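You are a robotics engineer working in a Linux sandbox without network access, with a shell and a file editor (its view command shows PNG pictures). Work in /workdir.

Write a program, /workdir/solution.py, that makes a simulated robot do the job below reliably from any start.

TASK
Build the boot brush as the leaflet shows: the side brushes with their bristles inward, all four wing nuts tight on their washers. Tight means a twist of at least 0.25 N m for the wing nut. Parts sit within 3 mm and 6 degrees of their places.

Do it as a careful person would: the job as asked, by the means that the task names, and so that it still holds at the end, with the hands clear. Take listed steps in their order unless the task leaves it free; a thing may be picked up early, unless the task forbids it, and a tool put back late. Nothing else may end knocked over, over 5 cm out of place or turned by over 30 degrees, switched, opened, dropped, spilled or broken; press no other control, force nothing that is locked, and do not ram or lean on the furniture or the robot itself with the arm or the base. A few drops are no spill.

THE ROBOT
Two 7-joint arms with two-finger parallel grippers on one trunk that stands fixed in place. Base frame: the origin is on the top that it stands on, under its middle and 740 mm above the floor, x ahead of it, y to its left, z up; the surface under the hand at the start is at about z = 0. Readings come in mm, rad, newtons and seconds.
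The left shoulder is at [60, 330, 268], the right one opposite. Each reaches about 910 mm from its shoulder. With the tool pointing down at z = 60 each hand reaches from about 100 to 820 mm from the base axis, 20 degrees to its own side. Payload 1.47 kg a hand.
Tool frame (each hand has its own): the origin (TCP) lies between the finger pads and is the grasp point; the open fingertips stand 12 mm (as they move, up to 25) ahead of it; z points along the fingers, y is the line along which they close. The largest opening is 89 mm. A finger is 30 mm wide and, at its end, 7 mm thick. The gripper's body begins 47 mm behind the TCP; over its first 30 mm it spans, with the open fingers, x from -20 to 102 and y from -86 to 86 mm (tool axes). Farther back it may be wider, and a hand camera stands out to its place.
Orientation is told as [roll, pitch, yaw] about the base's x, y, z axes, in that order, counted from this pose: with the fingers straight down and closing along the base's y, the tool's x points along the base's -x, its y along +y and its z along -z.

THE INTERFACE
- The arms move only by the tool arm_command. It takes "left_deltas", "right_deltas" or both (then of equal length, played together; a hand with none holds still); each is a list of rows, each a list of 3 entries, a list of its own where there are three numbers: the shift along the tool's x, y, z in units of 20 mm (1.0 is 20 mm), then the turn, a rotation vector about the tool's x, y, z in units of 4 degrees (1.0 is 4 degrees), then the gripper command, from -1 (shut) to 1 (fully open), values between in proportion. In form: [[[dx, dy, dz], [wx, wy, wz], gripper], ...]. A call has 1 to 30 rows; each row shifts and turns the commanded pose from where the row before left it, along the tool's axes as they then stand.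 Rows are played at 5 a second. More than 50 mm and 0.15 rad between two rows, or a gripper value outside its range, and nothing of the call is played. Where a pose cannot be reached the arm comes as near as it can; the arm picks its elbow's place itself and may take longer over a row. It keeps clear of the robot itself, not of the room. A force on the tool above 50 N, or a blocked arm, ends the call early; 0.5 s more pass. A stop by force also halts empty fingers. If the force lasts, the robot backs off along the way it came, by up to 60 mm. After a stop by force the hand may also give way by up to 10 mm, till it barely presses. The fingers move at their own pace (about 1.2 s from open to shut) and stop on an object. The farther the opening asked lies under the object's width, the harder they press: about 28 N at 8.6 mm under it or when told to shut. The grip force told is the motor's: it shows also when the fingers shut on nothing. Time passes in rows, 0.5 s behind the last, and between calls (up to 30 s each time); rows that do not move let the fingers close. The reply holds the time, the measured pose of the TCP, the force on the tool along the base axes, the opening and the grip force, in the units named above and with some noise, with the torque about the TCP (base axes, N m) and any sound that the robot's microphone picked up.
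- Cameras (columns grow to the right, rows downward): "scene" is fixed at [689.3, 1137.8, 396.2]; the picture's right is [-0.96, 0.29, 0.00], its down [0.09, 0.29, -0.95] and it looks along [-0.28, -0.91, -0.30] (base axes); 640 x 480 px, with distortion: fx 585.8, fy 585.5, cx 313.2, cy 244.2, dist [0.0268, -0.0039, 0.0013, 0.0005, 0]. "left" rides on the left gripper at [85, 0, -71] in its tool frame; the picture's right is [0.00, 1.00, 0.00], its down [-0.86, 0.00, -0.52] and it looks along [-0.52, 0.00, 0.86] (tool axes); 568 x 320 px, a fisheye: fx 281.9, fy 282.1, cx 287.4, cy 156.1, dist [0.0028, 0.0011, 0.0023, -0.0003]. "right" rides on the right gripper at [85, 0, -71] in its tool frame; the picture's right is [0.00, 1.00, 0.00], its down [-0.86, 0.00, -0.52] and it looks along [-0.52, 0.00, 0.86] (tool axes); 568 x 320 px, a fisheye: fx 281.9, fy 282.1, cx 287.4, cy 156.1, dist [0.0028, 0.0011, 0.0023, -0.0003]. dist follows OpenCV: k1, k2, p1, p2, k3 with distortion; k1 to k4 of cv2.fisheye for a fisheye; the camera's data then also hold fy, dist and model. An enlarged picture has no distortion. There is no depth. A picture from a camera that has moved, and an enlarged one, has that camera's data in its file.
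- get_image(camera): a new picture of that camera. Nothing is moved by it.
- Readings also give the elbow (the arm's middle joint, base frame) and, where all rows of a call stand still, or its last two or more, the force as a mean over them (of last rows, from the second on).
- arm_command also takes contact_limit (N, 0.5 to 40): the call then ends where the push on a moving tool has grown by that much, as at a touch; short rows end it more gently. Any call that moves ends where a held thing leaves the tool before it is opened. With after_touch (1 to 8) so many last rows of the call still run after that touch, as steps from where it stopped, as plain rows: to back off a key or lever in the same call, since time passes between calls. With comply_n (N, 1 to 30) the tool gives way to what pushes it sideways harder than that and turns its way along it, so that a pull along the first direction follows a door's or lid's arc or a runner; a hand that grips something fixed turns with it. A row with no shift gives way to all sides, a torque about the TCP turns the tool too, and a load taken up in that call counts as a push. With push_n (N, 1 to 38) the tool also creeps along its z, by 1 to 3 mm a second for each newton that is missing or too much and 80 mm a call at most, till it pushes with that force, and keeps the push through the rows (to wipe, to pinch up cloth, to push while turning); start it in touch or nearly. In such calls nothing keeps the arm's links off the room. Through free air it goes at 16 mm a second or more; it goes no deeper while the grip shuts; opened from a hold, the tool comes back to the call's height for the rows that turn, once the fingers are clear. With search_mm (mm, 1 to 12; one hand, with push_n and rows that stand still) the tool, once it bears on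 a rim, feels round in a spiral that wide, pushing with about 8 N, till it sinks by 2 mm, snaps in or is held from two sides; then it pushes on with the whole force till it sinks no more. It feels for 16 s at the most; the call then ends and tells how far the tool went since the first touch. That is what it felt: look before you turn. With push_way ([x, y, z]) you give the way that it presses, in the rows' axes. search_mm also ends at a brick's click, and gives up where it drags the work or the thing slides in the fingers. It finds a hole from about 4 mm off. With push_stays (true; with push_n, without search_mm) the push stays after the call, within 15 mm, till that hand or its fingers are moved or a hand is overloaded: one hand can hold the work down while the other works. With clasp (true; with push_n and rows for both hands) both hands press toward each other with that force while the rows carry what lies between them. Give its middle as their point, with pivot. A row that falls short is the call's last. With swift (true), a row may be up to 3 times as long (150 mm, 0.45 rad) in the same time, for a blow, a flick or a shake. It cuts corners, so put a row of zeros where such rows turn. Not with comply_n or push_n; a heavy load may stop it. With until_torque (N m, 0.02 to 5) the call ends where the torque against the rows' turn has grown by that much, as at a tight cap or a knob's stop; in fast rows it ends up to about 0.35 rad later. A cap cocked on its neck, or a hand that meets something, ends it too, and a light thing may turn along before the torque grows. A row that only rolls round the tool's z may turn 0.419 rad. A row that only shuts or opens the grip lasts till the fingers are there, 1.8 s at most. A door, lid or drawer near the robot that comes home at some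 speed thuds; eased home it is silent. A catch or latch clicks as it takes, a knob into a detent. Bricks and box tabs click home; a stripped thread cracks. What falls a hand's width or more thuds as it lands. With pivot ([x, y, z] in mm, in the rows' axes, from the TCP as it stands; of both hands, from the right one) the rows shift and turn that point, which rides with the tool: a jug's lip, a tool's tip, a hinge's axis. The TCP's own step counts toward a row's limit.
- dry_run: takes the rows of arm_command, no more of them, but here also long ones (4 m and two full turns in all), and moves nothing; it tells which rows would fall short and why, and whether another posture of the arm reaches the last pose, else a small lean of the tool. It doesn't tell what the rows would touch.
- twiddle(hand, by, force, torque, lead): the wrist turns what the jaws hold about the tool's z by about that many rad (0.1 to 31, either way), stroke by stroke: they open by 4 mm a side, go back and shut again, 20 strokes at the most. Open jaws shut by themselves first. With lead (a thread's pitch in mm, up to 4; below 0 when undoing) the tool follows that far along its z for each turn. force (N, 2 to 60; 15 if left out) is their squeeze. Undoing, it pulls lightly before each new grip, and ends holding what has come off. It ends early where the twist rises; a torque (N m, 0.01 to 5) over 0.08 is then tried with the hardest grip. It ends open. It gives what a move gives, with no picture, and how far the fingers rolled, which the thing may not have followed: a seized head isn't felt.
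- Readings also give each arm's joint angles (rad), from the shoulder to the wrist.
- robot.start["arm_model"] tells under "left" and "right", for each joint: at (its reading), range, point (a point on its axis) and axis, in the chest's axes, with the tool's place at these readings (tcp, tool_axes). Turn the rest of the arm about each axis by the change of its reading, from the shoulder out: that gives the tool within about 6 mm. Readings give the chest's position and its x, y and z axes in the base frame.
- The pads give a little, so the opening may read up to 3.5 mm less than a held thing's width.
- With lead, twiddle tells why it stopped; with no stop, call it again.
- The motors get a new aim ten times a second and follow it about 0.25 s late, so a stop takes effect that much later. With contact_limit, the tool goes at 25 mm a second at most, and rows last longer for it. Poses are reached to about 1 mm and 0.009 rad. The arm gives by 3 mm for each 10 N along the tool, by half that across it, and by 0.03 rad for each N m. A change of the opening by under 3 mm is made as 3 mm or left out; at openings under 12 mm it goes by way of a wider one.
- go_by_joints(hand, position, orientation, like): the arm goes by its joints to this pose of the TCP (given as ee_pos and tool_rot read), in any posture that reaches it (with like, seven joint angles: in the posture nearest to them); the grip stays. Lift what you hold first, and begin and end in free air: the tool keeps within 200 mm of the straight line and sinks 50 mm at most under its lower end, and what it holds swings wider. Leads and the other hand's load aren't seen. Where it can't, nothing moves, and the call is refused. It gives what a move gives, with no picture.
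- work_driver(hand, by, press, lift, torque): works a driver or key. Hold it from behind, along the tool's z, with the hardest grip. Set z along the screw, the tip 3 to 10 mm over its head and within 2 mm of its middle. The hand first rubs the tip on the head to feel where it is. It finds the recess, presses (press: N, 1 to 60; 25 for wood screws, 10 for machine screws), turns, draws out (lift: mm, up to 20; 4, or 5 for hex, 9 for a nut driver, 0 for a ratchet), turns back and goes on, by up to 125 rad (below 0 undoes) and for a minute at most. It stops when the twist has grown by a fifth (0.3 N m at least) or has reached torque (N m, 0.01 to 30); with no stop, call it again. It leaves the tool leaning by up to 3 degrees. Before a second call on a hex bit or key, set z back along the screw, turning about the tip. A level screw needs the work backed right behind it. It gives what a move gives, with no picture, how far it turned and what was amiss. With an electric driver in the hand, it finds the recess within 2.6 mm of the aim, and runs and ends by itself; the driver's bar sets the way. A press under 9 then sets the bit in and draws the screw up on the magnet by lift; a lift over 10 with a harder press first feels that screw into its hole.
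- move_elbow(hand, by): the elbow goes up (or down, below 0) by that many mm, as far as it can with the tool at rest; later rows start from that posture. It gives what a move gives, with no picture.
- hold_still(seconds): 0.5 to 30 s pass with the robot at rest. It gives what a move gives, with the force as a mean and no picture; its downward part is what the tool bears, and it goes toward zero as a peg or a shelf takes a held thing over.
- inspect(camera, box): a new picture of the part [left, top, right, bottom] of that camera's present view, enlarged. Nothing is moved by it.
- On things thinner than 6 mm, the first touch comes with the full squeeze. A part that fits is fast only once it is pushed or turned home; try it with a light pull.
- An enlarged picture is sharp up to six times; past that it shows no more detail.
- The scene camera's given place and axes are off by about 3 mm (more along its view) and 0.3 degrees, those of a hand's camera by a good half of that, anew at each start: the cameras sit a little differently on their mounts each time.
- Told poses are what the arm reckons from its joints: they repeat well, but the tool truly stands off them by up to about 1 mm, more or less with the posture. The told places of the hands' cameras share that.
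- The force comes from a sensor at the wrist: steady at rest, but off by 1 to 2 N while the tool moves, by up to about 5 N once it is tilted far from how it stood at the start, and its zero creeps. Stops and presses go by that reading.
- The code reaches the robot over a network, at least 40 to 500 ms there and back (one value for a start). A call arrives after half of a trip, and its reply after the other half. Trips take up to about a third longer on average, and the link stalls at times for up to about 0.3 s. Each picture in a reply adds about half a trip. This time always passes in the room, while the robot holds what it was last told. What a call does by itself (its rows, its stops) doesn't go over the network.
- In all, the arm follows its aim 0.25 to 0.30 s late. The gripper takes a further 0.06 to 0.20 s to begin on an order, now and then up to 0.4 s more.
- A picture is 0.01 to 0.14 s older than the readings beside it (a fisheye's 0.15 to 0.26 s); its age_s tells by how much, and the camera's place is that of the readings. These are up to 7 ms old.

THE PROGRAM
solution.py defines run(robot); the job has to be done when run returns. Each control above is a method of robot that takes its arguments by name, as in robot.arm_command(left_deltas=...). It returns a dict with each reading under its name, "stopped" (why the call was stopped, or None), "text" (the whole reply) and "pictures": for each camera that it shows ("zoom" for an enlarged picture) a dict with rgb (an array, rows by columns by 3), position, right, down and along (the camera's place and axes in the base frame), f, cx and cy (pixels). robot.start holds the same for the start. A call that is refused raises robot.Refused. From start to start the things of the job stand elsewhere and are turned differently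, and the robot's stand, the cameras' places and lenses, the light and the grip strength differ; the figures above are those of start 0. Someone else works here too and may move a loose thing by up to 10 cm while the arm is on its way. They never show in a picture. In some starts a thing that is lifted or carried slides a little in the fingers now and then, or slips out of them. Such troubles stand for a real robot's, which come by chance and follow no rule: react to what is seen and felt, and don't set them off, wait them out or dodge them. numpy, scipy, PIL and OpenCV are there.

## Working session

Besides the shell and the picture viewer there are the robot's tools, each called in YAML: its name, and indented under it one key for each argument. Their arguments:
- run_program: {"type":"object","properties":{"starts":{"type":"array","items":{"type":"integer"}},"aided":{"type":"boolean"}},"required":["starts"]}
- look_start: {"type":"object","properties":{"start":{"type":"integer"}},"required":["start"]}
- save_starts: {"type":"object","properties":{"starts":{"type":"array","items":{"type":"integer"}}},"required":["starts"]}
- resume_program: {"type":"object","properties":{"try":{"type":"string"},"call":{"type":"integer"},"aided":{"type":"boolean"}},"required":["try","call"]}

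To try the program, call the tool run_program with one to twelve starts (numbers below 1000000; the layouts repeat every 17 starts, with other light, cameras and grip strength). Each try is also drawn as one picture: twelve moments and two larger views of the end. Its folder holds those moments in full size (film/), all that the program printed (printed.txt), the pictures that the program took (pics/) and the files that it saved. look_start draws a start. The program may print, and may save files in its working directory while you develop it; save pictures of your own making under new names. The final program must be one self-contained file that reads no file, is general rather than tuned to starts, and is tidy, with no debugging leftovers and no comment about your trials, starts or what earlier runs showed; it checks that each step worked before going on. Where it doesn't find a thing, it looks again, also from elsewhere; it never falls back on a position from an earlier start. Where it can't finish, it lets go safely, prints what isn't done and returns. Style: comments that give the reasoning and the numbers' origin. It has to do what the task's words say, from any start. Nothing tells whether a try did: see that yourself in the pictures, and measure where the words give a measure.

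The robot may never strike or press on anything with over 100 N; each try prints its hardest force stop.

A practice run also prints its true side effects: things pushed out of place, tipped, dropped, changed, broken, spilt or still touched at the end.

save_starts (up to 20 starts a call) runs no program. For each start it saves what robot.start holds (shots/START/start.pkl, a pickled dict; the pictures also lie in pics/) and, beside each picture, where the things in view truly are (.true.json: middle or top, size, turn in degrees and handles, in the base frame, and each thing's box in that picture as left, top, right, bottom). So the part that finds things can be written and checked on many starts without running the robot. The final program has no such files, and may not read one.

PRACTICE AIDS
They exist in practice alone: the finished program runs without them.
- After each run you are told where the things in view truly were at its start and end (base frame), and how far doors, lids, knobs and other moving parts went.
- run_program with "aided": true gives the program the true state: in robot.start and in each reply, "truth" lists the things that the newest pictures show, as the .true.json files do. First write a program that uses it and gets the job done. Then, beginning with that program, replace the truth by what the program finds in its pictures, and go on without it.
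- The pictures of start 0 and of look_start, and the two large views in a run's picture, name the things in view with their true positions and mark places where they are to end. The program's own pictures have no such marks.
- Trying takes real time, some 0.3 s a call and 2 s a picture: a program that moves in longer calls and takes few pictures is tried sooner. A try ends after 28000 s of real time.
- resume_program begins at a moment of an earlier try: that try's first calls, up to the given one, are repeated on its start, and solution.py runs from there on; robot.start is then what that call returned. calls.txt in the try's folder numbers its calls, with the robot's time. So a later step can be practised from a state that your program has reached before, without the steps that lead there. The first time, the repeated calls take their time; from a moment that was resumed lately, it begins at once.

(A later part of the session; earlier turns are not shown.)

run_program:
  starts: [100,101,102,103,104,105,106,107,108,109,110,111]

```text
start 100: the program ran to its end; ended at 2072 s after 1064 calls; force stops 0; side effects: none; picture: runs/037_start100/film.png
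truly, at the start (base frame, mm): boot brush base middle [396.0, 259.0, 66.0], turned -131.0 degrees; sole brush middle [474.0, 446.0, 22.0], turned -138.0 degrees; mud scraper middle [574.0, 443.0, 20.0], turned -142.0 degrees; side brush middle [608.0, 235.0, 25.0], turned 43.0 degrees; sole brush middle [214.0, 140.0, 22.0], turned -130.0 degrees; mud scraper middle [193.0, 64.0, 20.0], turned -136.0 degrees; side brush middle [299.0, -70.0, 25.0], turned 44.0 degrees; green spacer middle [571.0, 335.0, 18.0], turned -126.0 degrees; thick washer middle [456.0, 547.0, 4.0], turned -128.0 degrees; green spacer middle [628.0, 343.0, 18.0], turned -141.0 degrees; thick washer middle [500.0, 509.0, 4.0], turned -96.0 degrees; green spacer middle [406.0, 41.0, 18.0], turned -140.0 degrees; thick washer middle [102.0, 172.0, 4.0], turned -148.0 degrees; green spacer middle [312.0, 25.0, 18.0], turned -150.0 degrees; thick washer middle [125.0, 69.0, 4.0], turned -134.0 degrees; wing nut middle [551.0, 379.0, 11.0], turned -149.0 degrees
truly, at the end (base frame, mm): boot brush base middle [396.0, 259.0, 66.0], turned -131.0 degrees; sole brush middle [372.0, 232.0, 44.0], turned -131.0 degrees; mud scraper middle [461.0, 334.0, 42.0], turned -131.0 degrees; side brush middle [455.0, 208.0, 83.0], turned 49.0 degrees; sole brush middle [419.0, 286.0, 44.0], turned -131.0 degrees; mud scraper middle [330.0, 184.0, 42.0], turned -131.0 degrees; side brush middle [337.0, 311.0, 83.0], turned -131.0 degrees; green spacer middle [263.0, 249.0, 40.0], turned -154.0 degrees; thick washer middle [528.0, 269.0, 112.0], turned 176.0 degrees; green spacer middle [402.0, 127.0, 40.0], turned -149.0 degrees; thick washer middle [389.0, 392.0, 112.0], turned -77.0 degrees; green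 spacer middle [527.0, 270.0, 40.0], turned -139.0 degrees; thick washer middle [263.0, 249.0, 112.0], turned -39.0 degrees; green spacer middle [388.0, 391.0, 40.0], turned -65.0 degrees; thick washer middle [403.0, 127.0, 112.0], turned -152.0 degrees; wing nut middle [527.0, 270.0, 127.0], turned -102.0 degrees
Trying again: the arm stopped in row 6 (left hand): the held thing left the tool; the commanded pose is now the measured one.
Trying again: the arm stopped in row 5 (left hand): the held thing left the tool; the commanded pose is now the measured one.
Trying again: the arm stopped in row 13 (left hand): the held thing left the tool; the commanded pose is now the measured one.
The boot brush is built and its wing nuts are tight.

start 101: the program ran to its end; ended at 1800 s after 1026 calls; force stops 0; side effects: none; picture: runs/037_start101/film.png
truly, at the start (base frame, mm): boot brush base middle [407.0, 230.0, 66.0], turned -135.0 degrees; sole brush middle [498.0, 430.0, 22.0], turned -127.0 degrees; mud scraper middle [529.0, 498.0, 20.0], turned -139.0 degrees; side brush middle [689.0, 320.0, 25.0], turned 49.0 degrees; sole brush middle [188.0, 164.0, 22.0], turned -144.0 degrees; mud scraper middle [180.0, 68.0, 20.0], turned -128.0 degrees; side brush middle [379.0, -114.0, 25.0], turned 80.0 degrees; green spacer middle [588.0, 200.0, 18.0], turned -139.0 degrees; thick washer middle [572.0, 544.0, 4.0], turned -160.0 degrees; green spacer middle [597.0, 380.0, 18.0], turned -140.0 degrees; thick washer middle [533.0, 587.0, 4.0], turned -105.0 degrees; green spacer middle [253.0, 92.0, 18.0], turned -108.0 degrees; thick washer middle [77.0, 124.0, 4.0], turned -169.0 degrees; green spacer middle [320.0, 7.0, 18.0], turned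 -116.0 degrees; thick washer middle [133.0, 32.0, 4.0], turned -111.0 degrees; wing nut middle [709.0, 462.0, 11.0], turned -136.0 degrees
truly, at the end (base frame, mm): boot brush base middle [406.0, 230.0, 66.0], turned -135.0 degrees; sole brush middle [381.0, 204.0, 44.0], turned -135.0 degrees; mud scraper middle [478.0, 300.0, 42.0], turned -135.0 degrees; side brush middle [462.0, 175.0, 83.0], turned 45.0 degrees; sole brush middle [432.0, 256.0, 44.0], turned -135.0 degrees; mud scraper middle [336.0, 159.0, 42.0], turned -135.0 degrees; side brush middle [352.0, 285.0, 83.0], turned -135.0 degrees; green spacer middle [409.0, 362.0, 40.0], turned -107.0 degrees; thick washer middle [274.0, 228.0, 112.0], turned 140.0 degrees; green spacer middle [404.0, 98.0, 40.0], turned 174.0 degrees; thick washer middle [539.0, 231.0, 112.0], turned -165.0 degrees; green spacer middle [275.0, 228.0, 40.0], turned -97.0 degrees; thick washer middle [409.0, 363.0, 112.0], turned -49.0 degrees; green spacer middle [539.0, 232.0, 40.0], turned -121.0 degrees; thick washer middle [405.0, 98.0, 112.0], turned -66.0 degrees; wing nut middle [274.0, 228.0, 127.0], turned -117.0 degrees
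Trying again: the arm stopped in row 6 (left hand): the held thing left the tool; the commanded pose is now the measured one.
Trying again: the arm stopped in row 5 (left hand): the held thing left the tool; the commanded pose is now the measured one.
The boot brush is built and its wing nuts are tight.

start 102: the program ran to its end; ended at 1771 s after 1039 calls; force stops 0; side effects: none; picture: runs/037_start102/film.png
truly, at the start (base frame, mm): boot brush base middle [407.0, 230.0, 66.0], turned -135.0 degrees; sole brush middle [540.0, 398.0, 22.0], turned -136.0 degrees; mud scraper middle [571.0, 452.0, 20.0], turned -132.0 degrees; side brush middle [701.0, 326.0, 25.0], turned 46.0 degrees; sole brush middle [249.0, 109.0, 22.0], turned -129.0 degrees; mud scraper middle [117.0, 125.0, 20.0], turned -133.0 degrees; side brush middle [317.0, -91.0, 25.0], turned 41.0 degrees; green spacer middle [587.0, 189.0, 18.0], turned -129.0 degrees; thick washer middle [506.0, 547.0, 4.0], turned -132.0 degrees; green spacer middle [626.0, 331.0, 18.0], turned -157.0 degrees; thick washer middle [606.0, 528.0, 4.0], turned -127.0 degrees; green spacer middle [435.0, 40.0, 18.0], turned -122.0 degrees; thick washer middle [107.0, 50.0, 4.0], turned -125.0 degrees; green spacer middle [281.0, -5.0, 18.0], turned -111.0 degrees; thick washer middle [145.0, 172.0, 4.0], turned -157.0 degrees; wing nut middle [708.0, 455.0, 11.0], turned -122.0 degrees
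truly, at the end (base frame, mm): boot brush base middle [407.0, 230.0, 66.0], turned -135.0 degrees; sole brush middle [432.0, 255.0, 44.0], turned -135.0 degrees; mud scraper middle [336.0, 159.0, 42.0], turned -135.0 degrees; side brush middle [462.0, 175.0, 83.0], turned 45.0 degrees; sole brush middle [381.0, 204.0, 44.0], turned -135.0 degrees; mud scraper middle [478.0, 300.0, 42.0], turned 45.0 degrees; side brush middle [352.0, 286.0, 83.0], turned -135.0 degrees; green spacer middle [409.0, 363.0, 40.0], turned -72.0 degrees; thick washer middle [274.0, 228.0, 112.0], turned -178.0 degrees; green spacer middle [405.0, 98.0, 40.0], turned -144.0 degrees; thick washer middle [404.0, 97.0, 112.0], turned -173.0 degrees; green spacer middle [274.0, 228.0, 40.0], turned -158.0 degrees; thick washer middle [539.0, 231.0, 112.0], turned -79.0 degrees; green spacer middle [539.0, 232.0, 40.0], turned -82.0 degrees; thick washer middle [408.0, 363.0, 112.0], turned -68.0 degrees; wing nut middle [539.0, 232.0, 127.0], turned -103.0 degrees
Trying again: the sole brush is not seen in the hand as it was taken.
Trying again: the arm stopped in row 5 (left hand): the held thing left the tool; the commanded pose is now the measured one.
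Trying again: the arm stopped in row 5 (left hand): the held thing left the tool; the commanded pose is now the measured one.
The boot brush is built and its wing nuts are tight.

start 103: the program ran to its end; ended at 1941 s after 998 calls; force stops 0; side effects: none; picture: runs/037_start103/film.png
truly, at the start (base frame, mm): boot brush base middle [407.0, 230.0, 66.0], turned -135.0 degrees; sole brush middle [471.0, 441.0, 22.0], turned -131.0 degrees; mud scraper middle [558.0, 473.0, 20.0], turned -133.0 degrees; side brush middle [706.0, 322.0, 25.0], turned 51.0 degrees; sole brush middle [247.0, 106.0, 22.0], turned -131.0 degrees; mud scraper middle [189.0, 68.0, 20.0], turned -139.0 degrees; side brush middle [303.0, -79.0, 25.0], turned 48.0 degrees; green spacer middle [606.0, 211.0, 18.0], turned -127.0 degrees; thick washer middle [589.0, 574.0, 4.0], turned -113.0 degrees; green spacer middle [533.0, 343.0, 18.0], turned -123.0 degrees; thick washer middle [609.0, 502.0, 4.0], turned -117.0 degrees; green spacer middle [313.0, 34.0, 18.0], turned -146.0 degrees; thick washer middle [99.0, 114.0, 4.0], turned -155.0 degrees; green spacer middle [248.0, -17.0, 18.0], turned -131.0 degrees; thick washer middle [130.0, 58.0, 4.0], turned -146.0 degrees; wing nut middle [685.0, 491.0, 11.0], turned -153.0 degrees
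truly, at the end (base frame, mm): boot brush base middle [407.0, 230.0, 66.0], turned -135.0 degrees; sole brush middle [432.0, 256.0, 44.0], turned -135.0 degrees; mud scraper middle [337.0, 159.0, 42.0], turned -135.0 degrees; side brush middle [462.0, 175.0, 83.0], turned 45.0 degrees; sole brush middle [381.0, 204.0, 44.0], turned -135.0 degrees; mud scraper middle [477.0, 300.0, 42.0], turned -135.0 degrees; side brush middle [352.0, 286.0, 83.0], turned -135.0 degrees; green spacer middle [539.0, 232.0, 40.0], turned 164.0 degrees; thick washer middle [404.0, 98.0, 112.0], turned -174.0 degrees; green spacer middle [274.0, 228.0, 40.0], turned -149.0 degrees; thick washer middle [274.0, 228.0, 112.0], turned -163.0 degrees; green spacer middle [404.0, 97.0, 40.0], turned -159.0 degrees; thick washer middle [408.0, 363.0, 112.0], turned -49.0 degrees; green spacer middle [409.0, 363.0, 40.0], turned -33.0 degrees; thick washer middle [539.0, 231.0, 112.0], turned -101.0 degrees; wing nut middle [274.0, 228.0, 127.0], turned -119.0 degrees
The boot brush is built and its wing nuts are tight.

start 104: the program ran to its end; ended at 1767 s after 1012 calls; force stops 0; side effects: none; picture: runs/037_start104/film.png
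truly, at the start (base frame, mm): boot brush base middle [386.0, 257.0, 66.0], turned -142.0 degrees; sole brush middle [507.0, 426.0, 22.0], turned -133.0 degrees; mud scraper middle [573.0, 465.0, 20.0], turned -133.0 degrees; side brush middle [717.0, 356.0, 25.0], turned 43.0 degrees; sole brush middle [242.0, 111.0, 22.0], turned -143.0 degrees; mud scraper middle [160.0, 83.0, 20.0], turned -132.0 degrees; side brush middle [332.0, -87.0, 25.0], turned 41.0 degrees; green spacer middle [562.0, 184.0, 18.0], turned -131.0 degrees; thick washer middle [460.0, 540.0, 4.0], turned -100.0 degrees; green spacer middle [622.0, 347.0, 18.0], turned -156.0 degrees; thick washer middle [584.0, 537.0, 4.0], turned -102.0 degrees; green spacer middle [434.0, 45.0, 18.0], turned -137.0 degrees; thick washer middle [55.0, 90.0, 4.0], turned -164.0 degrees; green spacer middle [282.0, -36.0, 18.0], turned -123.0 degrees; thick washer middle [149.0, 172.0, 4.0], turned -162.0 degrees; wing nut middle [669.0, 485.0, 11.0], turned -133.0 degrees
truly, at the end (base frame, mm): boot brush base middle [386.0, 257.0, 66.0], turned -142.0 degrees; sole brush middle [415.0, 279.0, 44.0], turned -142.0 degrees; mud scraper middle [465.0, 319.0, 42.0], turned -142.0 degrees; side brush middle [434.0, 196.0, 83.0], turned 38.0 degrees; sole brush middle [357.0, 235.0, 44.0], turned -142.0 degrees; mud scraper middle [308.0, 194.0, 42.0], turned -141.0 degrees; side brush middle [338.0, 318.0, 83.0], turned -142.0 degrees; green spacer middle [255.0, 270.0, 40.0], turned -167.0 degrees; thick washer middle [403.0, 388.0, 112.0], turned -107.0 degrees; green spacer middle [404.0, 388.0, 40.0], turned -108.0 degrees; thick washer middle [368.0, 126.0, 112.0], turned -153.0 degrees; green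 spacer middle [368.0, 126.0, 40.0], turned -157.0 degrees; thick washer middle [254.0, 271.0, 112.0], turned -111.0 degrees; green spacer middle [518.0, 243.0, 40.0], turned -127.0 degrees; thick washer middle [518.0, 242.0, 112.0], turned -140.0 degrees; wing nut middle [368.0, 126.0, 127.0], turned -127.0 degrees
The boot brush is built and its wing nuts are tight.

start 105: the program ran to its end; ended at 1811 s after 1004 calls; force stops 0; side effects: none; picture: runs/037_start105/film.png
truly, at the start (base frame, mm): boot brush base middle [407.0, 230.0, 66.0], turned -135.0 degrees; sole brush middle [501.0, 408.0, 22.0], turned -141.0 degrees; mud scraper middle [528.0, 499.0, 20.0], turned -124.0 degrees; side brush middle [690.0, 314.0, 25.0], turned 45.0 degrees; sole brush middle [240.0, 109.0, 22.0], turned -142.0 degrees; mud scraper middle [187.0, 48.0, 20.0], turned -135.0 degrees; side brush middle [288.0, -78.0, 25.0], turned 46.0 degrees; green spacer middle [588.0, 333.0, 18.0], turned -137.0 degrees; thick washer middle [489.0, 597.0, 4.0], turned -131.0 degrees; green spacer middle [609.0, 366.0, 18.0], turned -136.0 degrees; thick washer middle [571.0, 545.0, 4.0], turned -130.0 degrees; green spacer middle [338.0, 59.0, 18.0], turned -147.0 degrees; thick washer middle [124.0, 184.0, 4.0], turned -138.0 degrees; green spacer middle [413.0, 34.0, 18.0], turned -132.0 degrees; thick washer middle [97.0, 17.0, 4.0], turned -130.0 degrees; wing nut middle [601.0, 432.0, 11.0], turned -142.0 degrees
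truly, at the end (base frame, mm): boot brush base middle [407.0, 230.0, 66.0], turned -135.0 degrees; sole brush middle [381.0, 204.0, 44.0], turned -135.0 degrees; mud scraper middle [477.0, 301.0, 42.0], turned -135.0 degrees; side brush middle [461.0, 175.0, 83.0], turned 45.0 degrees; sole brush middle [432.0, 255.0, 44.0], turned -135.0 degrees; mud scraper middle [336.0, 159.0, 42.0], turned -135.0 degrees; side brush middle [351.0, 285.0, 83.0], turned -135.0 degrees; green spacer middle [539.0, 232.0, 40.0], turned 134.0 degrees; thick washer middle [539.0, 231.0, 112.0], turned 169.0 degrees; green spacer middle [409.0, 362.0, 40.0], turned -92.0 degrees; thick washer middle [408.0, 363.0, 112.0], turned -114.0 degrees; green spacer middle [274.0, 228.0, 40.0], turned -152.0 degrees; thick washer middle [405.0, 98.0, 112.0], turned -45.0 degrees; green spacer middle [404.0, 97.0, 40.0], turned -126.0 degrees; thick washer middle [274.0, 229.0, 112.0], turned -39.0 degrees; wing nut middle [404.0, 98.0, 127.0], turned -125.0 degrees
Trying again: the fingers did not close on the washer.
The boot brush is built and its wing nuts are tight.

start 106: the program ran to its end; ended at 2104 s after 1112 calls; force stops 0; side effects: none; picture: runs/037_start106/film.png
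truly, at the start (base frame, mm): boot brush base middle [383.0, 227.0, 66.0], turned -134.0 degrees; sole brush middle [471.0, 430.0, 22.0], turned -114.0 degrees; mud scraper middle [568.0, 449.0, 20.0], turned -134.0 degrees; side brush middle [731.0, 261.0, 25.0], turned 19.0 degrees; sole brush middle [238.0, 114.0, 22.0], turned -136.0 degrees; mud scraper middle [186.0, 64.0, 20.0], turned -132.0 degrees; side brush middle [357.0, -43.0, 25.0], turned 39.0 degrees; green spacer middle [592.0, 271.0, 18.0], turned -159.0 degrees; thick washer middle [575.0, 580.0, 4.0], turned -113.0 degrees; green spacer middle [648.0, 389.0, 18.0], turned -152.0 degrees; thick washer middle [645.0, 515.0, 4.0], turned -160.0 degrees; green spacer middle [313.0, 47.0, 18.0], turned -132.0 degrees; thick washer middle [137.0, 219.0, 4.0], turned -129.0 degrees; green spacer middle [257.0, -6.0, 18.0], turned -135.0 degrees; thick washer middle [92.0, 64.0, 4.0], turned -107.0 degrees; wing nut middle [654.0, 462.0, 11.0], turned -120.0 degrees
truly, at the end (base frame, mm): boot brush base middle [383.0, 227.0, 66.0], turned -134.0 degrees; sole brush middle [419.0, 264.0, 54.0], turned -133.0 degrees; mud scraper middle [568.0, 449.0, 20.0], turned -134.0 degrees; side brush middle [731.0, 261.0, 25.0], turned 19.0 degrees; sole brush middle [358.0, 201.0, 44.0], turned -134.0 degrees; mud scraper middle [186.0, 64.0, 20.0], turned -132.0 degrees; side brush middle [357.0, -43.0, 25.0], turned 39.0 degrees; green spacer middle [592.0, 271.0, 18.0], turned -159.0 degrees; thick washer middle [575.0, 580.0, 4.0], turned -113.0 degrees; green spacer middle [648.0, 389.0, 18.0], turned -152.0 degrees; thick washer middle [645.0, 515.0, 4.0], turned -160.0 degrees; green spacer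 middle [313.0, 47.0, 18.0], turned -132.0 degrees; thick washer middle [137.0, 219.0, 4.0], turned -129.0 degrees; green spacer middle [257.0, -6.0, 18.0], turned -135.0 degrees; thick washer middle [92.0, 64.0, 4.0], turned -107.0 degrees; wing nut middle [654.0, 462.0, 11.0], turned -120.0 degrees
Trying again: the arm stopped in row 14 (left hand): the held thing left the tool; the commanded pose is now the measured one.
Trying again: no sole brush is in sight and in reach.
Trying again: no sole brush is in sight and in reach.
Trying again: no sole brush is in sight and in reach.
Trying again: no sole brush is in sight and in reach.
Trying again: no sole brush is in sight and in reach.
Trying again: no sole brush is in sight and in reach.
Trying again: no sole brush is in sight and in reach.
Trying again: no sole brush is in sight and in reach.
Trying again: no sole brush is in sight and in reach.
Trying again: no sole brush is in sight and in reach.
Trying again: no sole brush is in sight and in reach.
Trying again: no sole brush is in sight and in reach.
Trying again: no sole brush is in sight and in reach.
Trying again: no sole brush is in sight and in reach.
Stopped: too many tries at a sole brush have failed.
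Not done: 1 x sole brush to fit, 2 x scraper to fit, 4 x spacer to fit, 2 x side brush to fit, 4 x washer to fit, 4 x wing nut to fit, 4 x wing nut to tighten.

start 107: the program ran to its end; ended at 1839 s after 991 calls; force stops 0; side effects: none; picture: runs/037_start107/film.png
truly, at the start (base frame, mm): boot brush base middle [389.0, 248.0, 66.0], turned -140.0 degrees; sole brush middle [498.0, 421.0, 22.0], turned -134.0 degrees; mud scraper middle [569.0, 449.0, 20.0], turned -130.0 degrees; side brush middle [724.0, 301.0, 25.0], turned 38.0 degrees; sole brush middle [203.0, 141.0, 22.0], turned -139.0 degrees; mud scraper middle [190.0, 66.0, 20.0], turned -137.0 degrees; side brush middle [321.0, -72.0, 25.0], turned 51.0 degrees; green spacer middle [593.0, 326.0, 18.0], turned -131.0 degrees; thick washer middle [570.0, 559.0, 4.0], turned -131.0 degrees; green spacer middle [633.0, 364.0, 18.0], turned -156.0 degrees; thick washer middle [611.0, 510.0, 4.0], turned -118.0 degrees; green spacer middle [502.0, 54.0, 18.0], turned -169.0 degrees; thick washer middle [97.0, 127.0, 4.0], turned -111.0 degrees; green spacer middle [309.0, 78.0, 18.0], turned -108.0 degrees; thick washer middle [116.0, 39.0, 4.0], turned -156.0 degrees; wing nut middle [683.0, 495.0, 11.0], turned -158.0 degrees
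truly, at the end (base frame, mm): boot brush base middle [389.0, 248.0, 66.0], turned -141.0 degrees; sole brush middle [361.0, 225.0, 44.0], turned -141.0 degrees; mud scraper middle [312.0, 184.0, 42.0], turned -140.0 degrees; side brush middle [438.0, 188.0, 83.0], turned 39.0 degrees; sole brush middle [417.0, 271.0, 44.0], turned -141.0 degrees; mud scraper middle [465.0, 311.0, 42.0], turned -140.0 degrees; side brush middle [340.0, 308.0, 83.0], turned -141.0 degrees; green spacer middle [404.0, 379.0, 40.0], turned -107.0 degrees; thick washer middle [374.0, 116.0, 112.0], turned 163.0 degrees; green spacer middle [521.0, 237.0, 40.0], turned 153.0 degrees; thick washer middle [257.0, 259.0, 112.0], turned -170.0 degrees; green spacer middle [257.0, 259.0, 40.0], turned 162.0 degrees; thick washer middle [521.0, 236.0, 112.0], turned -72.0 degrees; green spacer middle [374.0, 117.0, 40.0], turned -120.0 degrees; thick washer middle [404.0, 380.0, 112.0], turned -56.0 degrees; wing nut middle [374.0, 116.0, 127.0], turned -125.0 degrees
The boot brush is built and its wing nuts are tight.

start 108: the program ran to its end; ended at 1611 s after 999 calls; force stops 0; side effects: none; picture: runs/037_start108/film.png
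truly, at the start (base frame, mm): boot brush base middle [373.0, 255.0, 66.0], turned -131.0 degrees; sole brush middle [504.0, 412.0, 22.0], turned -140.0 degrees; mud scraper middle [541.0, 484.0, 20.0], turned -137.0 degrees; side brush middle [734.0, 287.0, 25.0], turned 37.0 degrees; sole brush middle [237.0, 111.0, 22.0], turned -130.0 degrees; mud scraper middle [156.0, 90.0, 20.0], turned -135.0 degrees; side brush middle [375.0, -28.0, 25.0], turned 52.0 degrees; green spacer middle [559.0, 221.0, 18.0], turned -119.0 degrees; thick washer middle [463.0, 580.0, 4.0], turned -148.0 degrees; green spacer middle [626.0, 301.0, 18.0], turned -145.0 degrees; thick washer middle [531.0, 558.0, 4.0], turned -118.0 degrees; green spacer middle [341.0, 43.0, 18.0], turned -140.0 degrees; thick washer middle [45.0, 121.0, 4.0], turned -112.0 degrees; green spacer middle [299.0, 23.0, 18.0], turned -127.0 degrees; thick washer middle [157.0, -34.0, 4.0], turned -130.0 degrees; wing nut middle [657.0, 439.0, 11.0], turned -150.0 degrees
truly, at the end (base frame, mm): boot brush base middle [373.0, 255.0, 66.0], turned -131.0 degrees; sole brush middle [349.0, 228.0, 44.0], turned -131.0 degrees; mud scraper middle [307.0, 180.0, 42.0], turned -131.0 degrees; side brush middle [431.0, 204.0, 83.0], turned 49.0 degrees; sole brush middle [397.0, 282.0, 44.0], turned -131.0 degrees; mud scraper middle [439.0, 331.0, 42.0], turned -131.0 degrees; side brush middle [314.0, 306.0, 83.0], turned -131.0 degrees; green spacer middle [366.0, 387.0, 40.0], turned -62.0 degrees; thick washer middle [380.0, 123.0, 112.0], turned 157.0 degrees; green spacer middle [505.0, 267.0, 40.0], turned 177.0 degrees; thick washer middle [241.0, 244.0, 112.0], turned -173.0 degrees; green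 spacer middle [380.0, 123.0, 40.0], turned -167.0 degrees; thick washer middle [366.0, 388.0, 112.0], turned 12.0 degrees; green spacer middle [241.0, 244.0, 40.0], turned -114.0 degrees; thick washer middle [505.0, 266.0, 112.0], turned -141.0 degrees; wing nut middle [241.0, 243.0, 127.0], turned -115.0 degrees
Trying again: the fingers did not close on the wing nut.
The boot brush is built and its wing nuts are tight.

start 109: the program ran to its end; ended at 1638 s after 1013 calls; force stops 0; side effects: none; picture: runs/037_start109/film.png
truly, at the start (base frame, mm): boot brush base middle [382.0, 247.0, 66.0], turned -135.0 degrees; sole brush middle [517.0, 390.0, 22.0], turned -146.0 degrees; mud scraper middle [543.0, 475.0, 20.0], turned -130.0 degrees; side brush middle [673.0, 306.0, 25.0], turned 47.0 degrees; sole brush middle [223.0, 131.0, 22.0], turned -126.0 degrees; mud scraper middle [159.0, 80.0, 20.0], turned -137.0 degrees; side brush middle [337.0, -38.0, 25.0], turned 44.0 degrees; green spacer middle [592.0, 318.0, 18.0], turned -127.0 degrees; thick washer middle [497.0, 571.0, 4.0], turned -121.0 degrees; green spacer middle [638.0, 382.0, 18.0], turned -144.0 degrees; thick washer middle [613.0, 520.0, 4.0], turned -141.0 degrees; green spacer middle [433.0, 97.0, 18.0], turned -150.0 degrees; thick washer middle [79.0, 86.0, 4.0], turned -129.0 degrees; green spacer middle [267.0, 32.0, 18.0], turned -132.0 degrees; thick washer middle [188.0, -11.0, 4.0], turned -140.0 degrees; wing nut middle [675.0, 460.0, 11.0], turned -142.0 degrees
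truly, at the end (base frame, mm): boot brush base middle [382.0, 247.0, 66.0], turned -135.0 degrees; sole brush middle [357.0, 222.0, 44.0], turned -135.0 degrees; mud scraper middle [311.0, 176.0, 42.0], turned -135.0 degrees; side brush middle [437.0, 191.0, 83.0], turned 45.0 degrees; sole brush middle [408.0, 272.0, 44.0], turned 45.0 degrees; mud scraper middle [453.0, 317.0, 42.0], turned -135.0 degrees; side brush middle [328.0, 302.0, 83.0], turned -135.0 degrees; green spacer middle [515.0, 249.0, 40.0], turned -177.0 degrees; thick washer middle [515.0, 247.0, 112.0], turned 179.0 degrees; green spacer middle [380.0, 115.0, 40.0], turned 176.0 degrees; thick washer middle [380.0, 114.0, 112.0], turned 174.0 degrees; green spacer middle [250.0, 245.0, 40.0], turned 144.0 degrees; thick washer middle [250.0, 246.0, 112.0], turned -68.0 degrees; green spacer middle [385.0, 379.0, 40.0], turned -33.0 degrees; thick washer middle [385.0, 379.0, 112.0], turned -36.0 degrees; wing nut middle [379.0, 114.0, 127.0], turned -128.0 degrees
Trying again: the fingers did not close on the sole brush.
The boot brush is built and its wing nuts are tight.

start 110: the program ran to its end; ended at 1934 s after 984 calls; force stops 0; side effects: none; picture: runs/037_start110/film.png
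truly, at the start (base frame, mm): boot brush base middle [390.0, 255.0, 66.0], turned -131.0 degrees; sole brush middle [502.0, 422.0, 22.0], turned -128.0 degrees; mud scraper middle [569.0, 463.0, 20.0], turned -141.0 degrees; side brush middle [690.0, 314.0, 25.0], turned 45.0 degrees; sole brush middle [237.0, 117.0, 22.0], turned -143.0 degrees; mud scraper middle [185.0, 51.0, 20.0], turned -136.0 degrees; side brush middle [301.0, -63.0, 25.0], turned 45.0 degrees; green spacer middle [570.0, 352.0, 18.0], turned -134.0 degrees; thick washer middle [598.0, 570.0, 4.0], turned -166.0 degrees; green spacer middle [644.0, 371.0, 18.0], turned -158.0 degrees; thick washer middle [608.0, 330.0, 4.0], turned -112.0 degrees; green spacer middle [309.0, 50.0, 18.0], turned -128.0 degrees; thick washer middle [143.0, 184.0, 4.0], turned -115.0 degrees; green spacer middle [283.0, 7.0, 18.0], turned -135.0 degrees; thick washer middle [70.0, 79.0, 4.0], turned -160.0 degrees; wing nut middle [683.0, 497.0, 11.0], turned -115.0 degrees
truly, at the end (base frame, mm): boot brush base middle [390.0, 255.0, 66.0], turned -131.0 degrees; sole brush middle [414.0, 281.0, 44.0], turned -131.0 degrees; mud scraper middle [324.0, 179.0, 42.0], turned -131.0 degrees; side brush middle [331.0, 306.0, 83.0], turned -131.0 degrees; sole brush middle [367.0, 228.0, 44.0], turned -131.0 degrees; mud scraper middle [456.0, 330.0, 42.0], turned -131.0 degrees; side brush middle [448.0, 204.0, 83.0], turned 49.0 degrees; green spacer middle [396.0, 123.0, 40.0], turned 173.0 degrees; thick washer middle [257.0, 244.0, 112.0], turned 146.0 degrees; green spacer middle [257.0, 245.0, 40.0], turned 147.0 degrees; thick washer middle [396.0, 123.0, 112.0], turned -137.0 degrees; green spacer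 middle [521.0, 266.0, 40.0], turned -82.0 degrees; thick washer middle [383.0, 388.0, 112.0], turned -21.0 degrees; green spacer middle [383.0, 387.0, 40.0], turned -40.0 degrees; thick washer middle [522.0, 265.0, 112.0], turned -97.0 degrees; wing nut middle [521.0, 266.0, 127.0], turned -102.0 degrees
The boot brush is built and its wing nuts are tight.

start 111: the program ran to its end; ended at 1860 s after 1027 calls; force stops 0; side effects: none; picture: runs/037_start111/film.png
truly, at the start (base frame, mm): boot brush base middle [393.0, 238.0, 66.0], turned -134.0 degrees; sole brush middle [507.0, 414.0, 22.0], turned -129.0 degrees; mud scraper middle [583.0, 442.0, 20.0], turned -131.0 degrees; side brush middle [733.0, 289.0, 25.0], turned 50.0 degrees; sole brush middle [182.0, 194.0, 22.0], turned -136.0 degrees; mud scraper middle [142.0, 120.0, 20.0], turned -138.0 degrees; side brush middle [322.0, -53.0, 25.0], turned 45.0 degrees; green spacer middle [615.0, 300.0, 18.0], turned -110.0 degrees; thick washer middle [620.0, 555.0, 4.0], turned -103.0 degrees; green spacer middle [653.0, 345.0, 18.0], turned -132.0 degrees; thick washer middle [513.0, 506.0, 4.0], turned -136.0 degrees; green spacer middle [302.0, 77.0, 18.0], turned -136.0 degrees; thick washer middle [25.0, 166.0, 4.0], turned -143.0 degrees; green spacer middle [232.0, 58.0, 18.0], turned -109.0 degrees; thick washer middle [74.0, 48.0, 4.0], turned -136.0 degrees; wing nut middle [651.0, 470.0, 11.0], turned -127.0 degrees
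truly, at the end (base frame, mm): boot brush base middle [393.0, 239.0, 66.0], turned -134.0 degrees; sole brush middle [368.0, 213.0, 44.0], turned -134.0 degrees; mud scraper middle [323.0, 167.0, 42.0], turned -134.0 degrees; side brush middle [448.0, 185.0, 83.0], turned 45.0 degrees; sole brush middle [418.0, 264.0, 44.0], turned -134.0 degrees; mud scraper middle [463.0, 310.0, 42.0], turned -134.0 degrees; side brush middle [336.0, 293.0, 83.0], turned -135.0 degrees; green spacer middle [392.0, 107.0, 40.0], turned -154.0 degrees; thick washer middle [260.0, 236.0, 112.0], turned -137.0 degrees; green spacer middle [394.0, 371.0, 40.0], turned -82.0 degrees; thick washer middle [391.0, 107.0, 112.0], turned 179.0 degrees; green spacer middle [260.0, 235.0, 40.0], turned -122.0 degrees; thick washer middle [393.0, 371.0, 112.0], turned -6.0 degrees; green spacer middle [524.0, 242.0, 40.0], turned -86.0 degrees; thick washer middle [525.0, 242.0, 112.0], turned -166.0 degrees; wing nut middle [393.0, 371.0, 127.0], turned -84.0 degrees
The boot brush is built and its wing nuts are tight.
```

```bash
cd /workdir; md5sum solution.py; cat dev/src/p*.py | md5sum; ls runs | tail -15; ls runs/037_start106; cat runs/037_start106/printed.txt; wc -l dev/src/*.py
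```

```text
13e8a8fcfd3d2740d62e04dd0bc20311  solution.py
13e8a8fcfd3d2740d62e04dd0bc20311  -
036_start57
036_start62
036_start63
037_start100
037_start101
037_start102
037_start103
037_start104
037_start105
037_start106
037_start107
037_start108
037_start109
037_start110
037_start111
calls.txt
film
film.png
pics
printed.txt
solution.py
Trying again: the arm stopped in row 14 (left hand): the held thing left the tool; the commanded pose is now the measured one.
Trying again: no sole brush is in sight and in reach.
Trying again: no sole brush is in sight and in reach.
Trying again: no sole brush is in sight and in reach.
Trying again: no sole brush is in sight and in reach.
Trying again: no sole brush is in sight and in reach.
Trying again: no sole brush is in sight and in reach.
Trying again: no sole brush is in sight and in reach.
Trying again: no sole brush is in sight and in reach.
Trying again: no sole brush is in sight and in reach.
Trying again: no sole brush is in sight and in reach.
Trying again: no sole brush is in sight and in reach.
Trying again: no sole brush is in sight and in reach.
Trying again: no sole brush is in sight and in reach.
Trying again: no sole brush is in sight and in reach.
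Stopped: too many tries at a sole brush have failed.
Not done: 1 x sole brush to fit, 2 x scraper to fit, 4 x spacer to fit, 2 x side brush to fit, 4 x washer to fit, 4 x wing nut to fit, 4 x wing nut to tighten.
  268 dev/src/p1_geometry.py
  247 dev/src/p2_vision.py
  223 dev/src/p3_finding.py
  307 dev/src/p4_arm.py
  159 dev/src/p5_plan.py
   83 dev/src/p6_nut.py
  424 dev/src/p7_job.py
 1711 total
```

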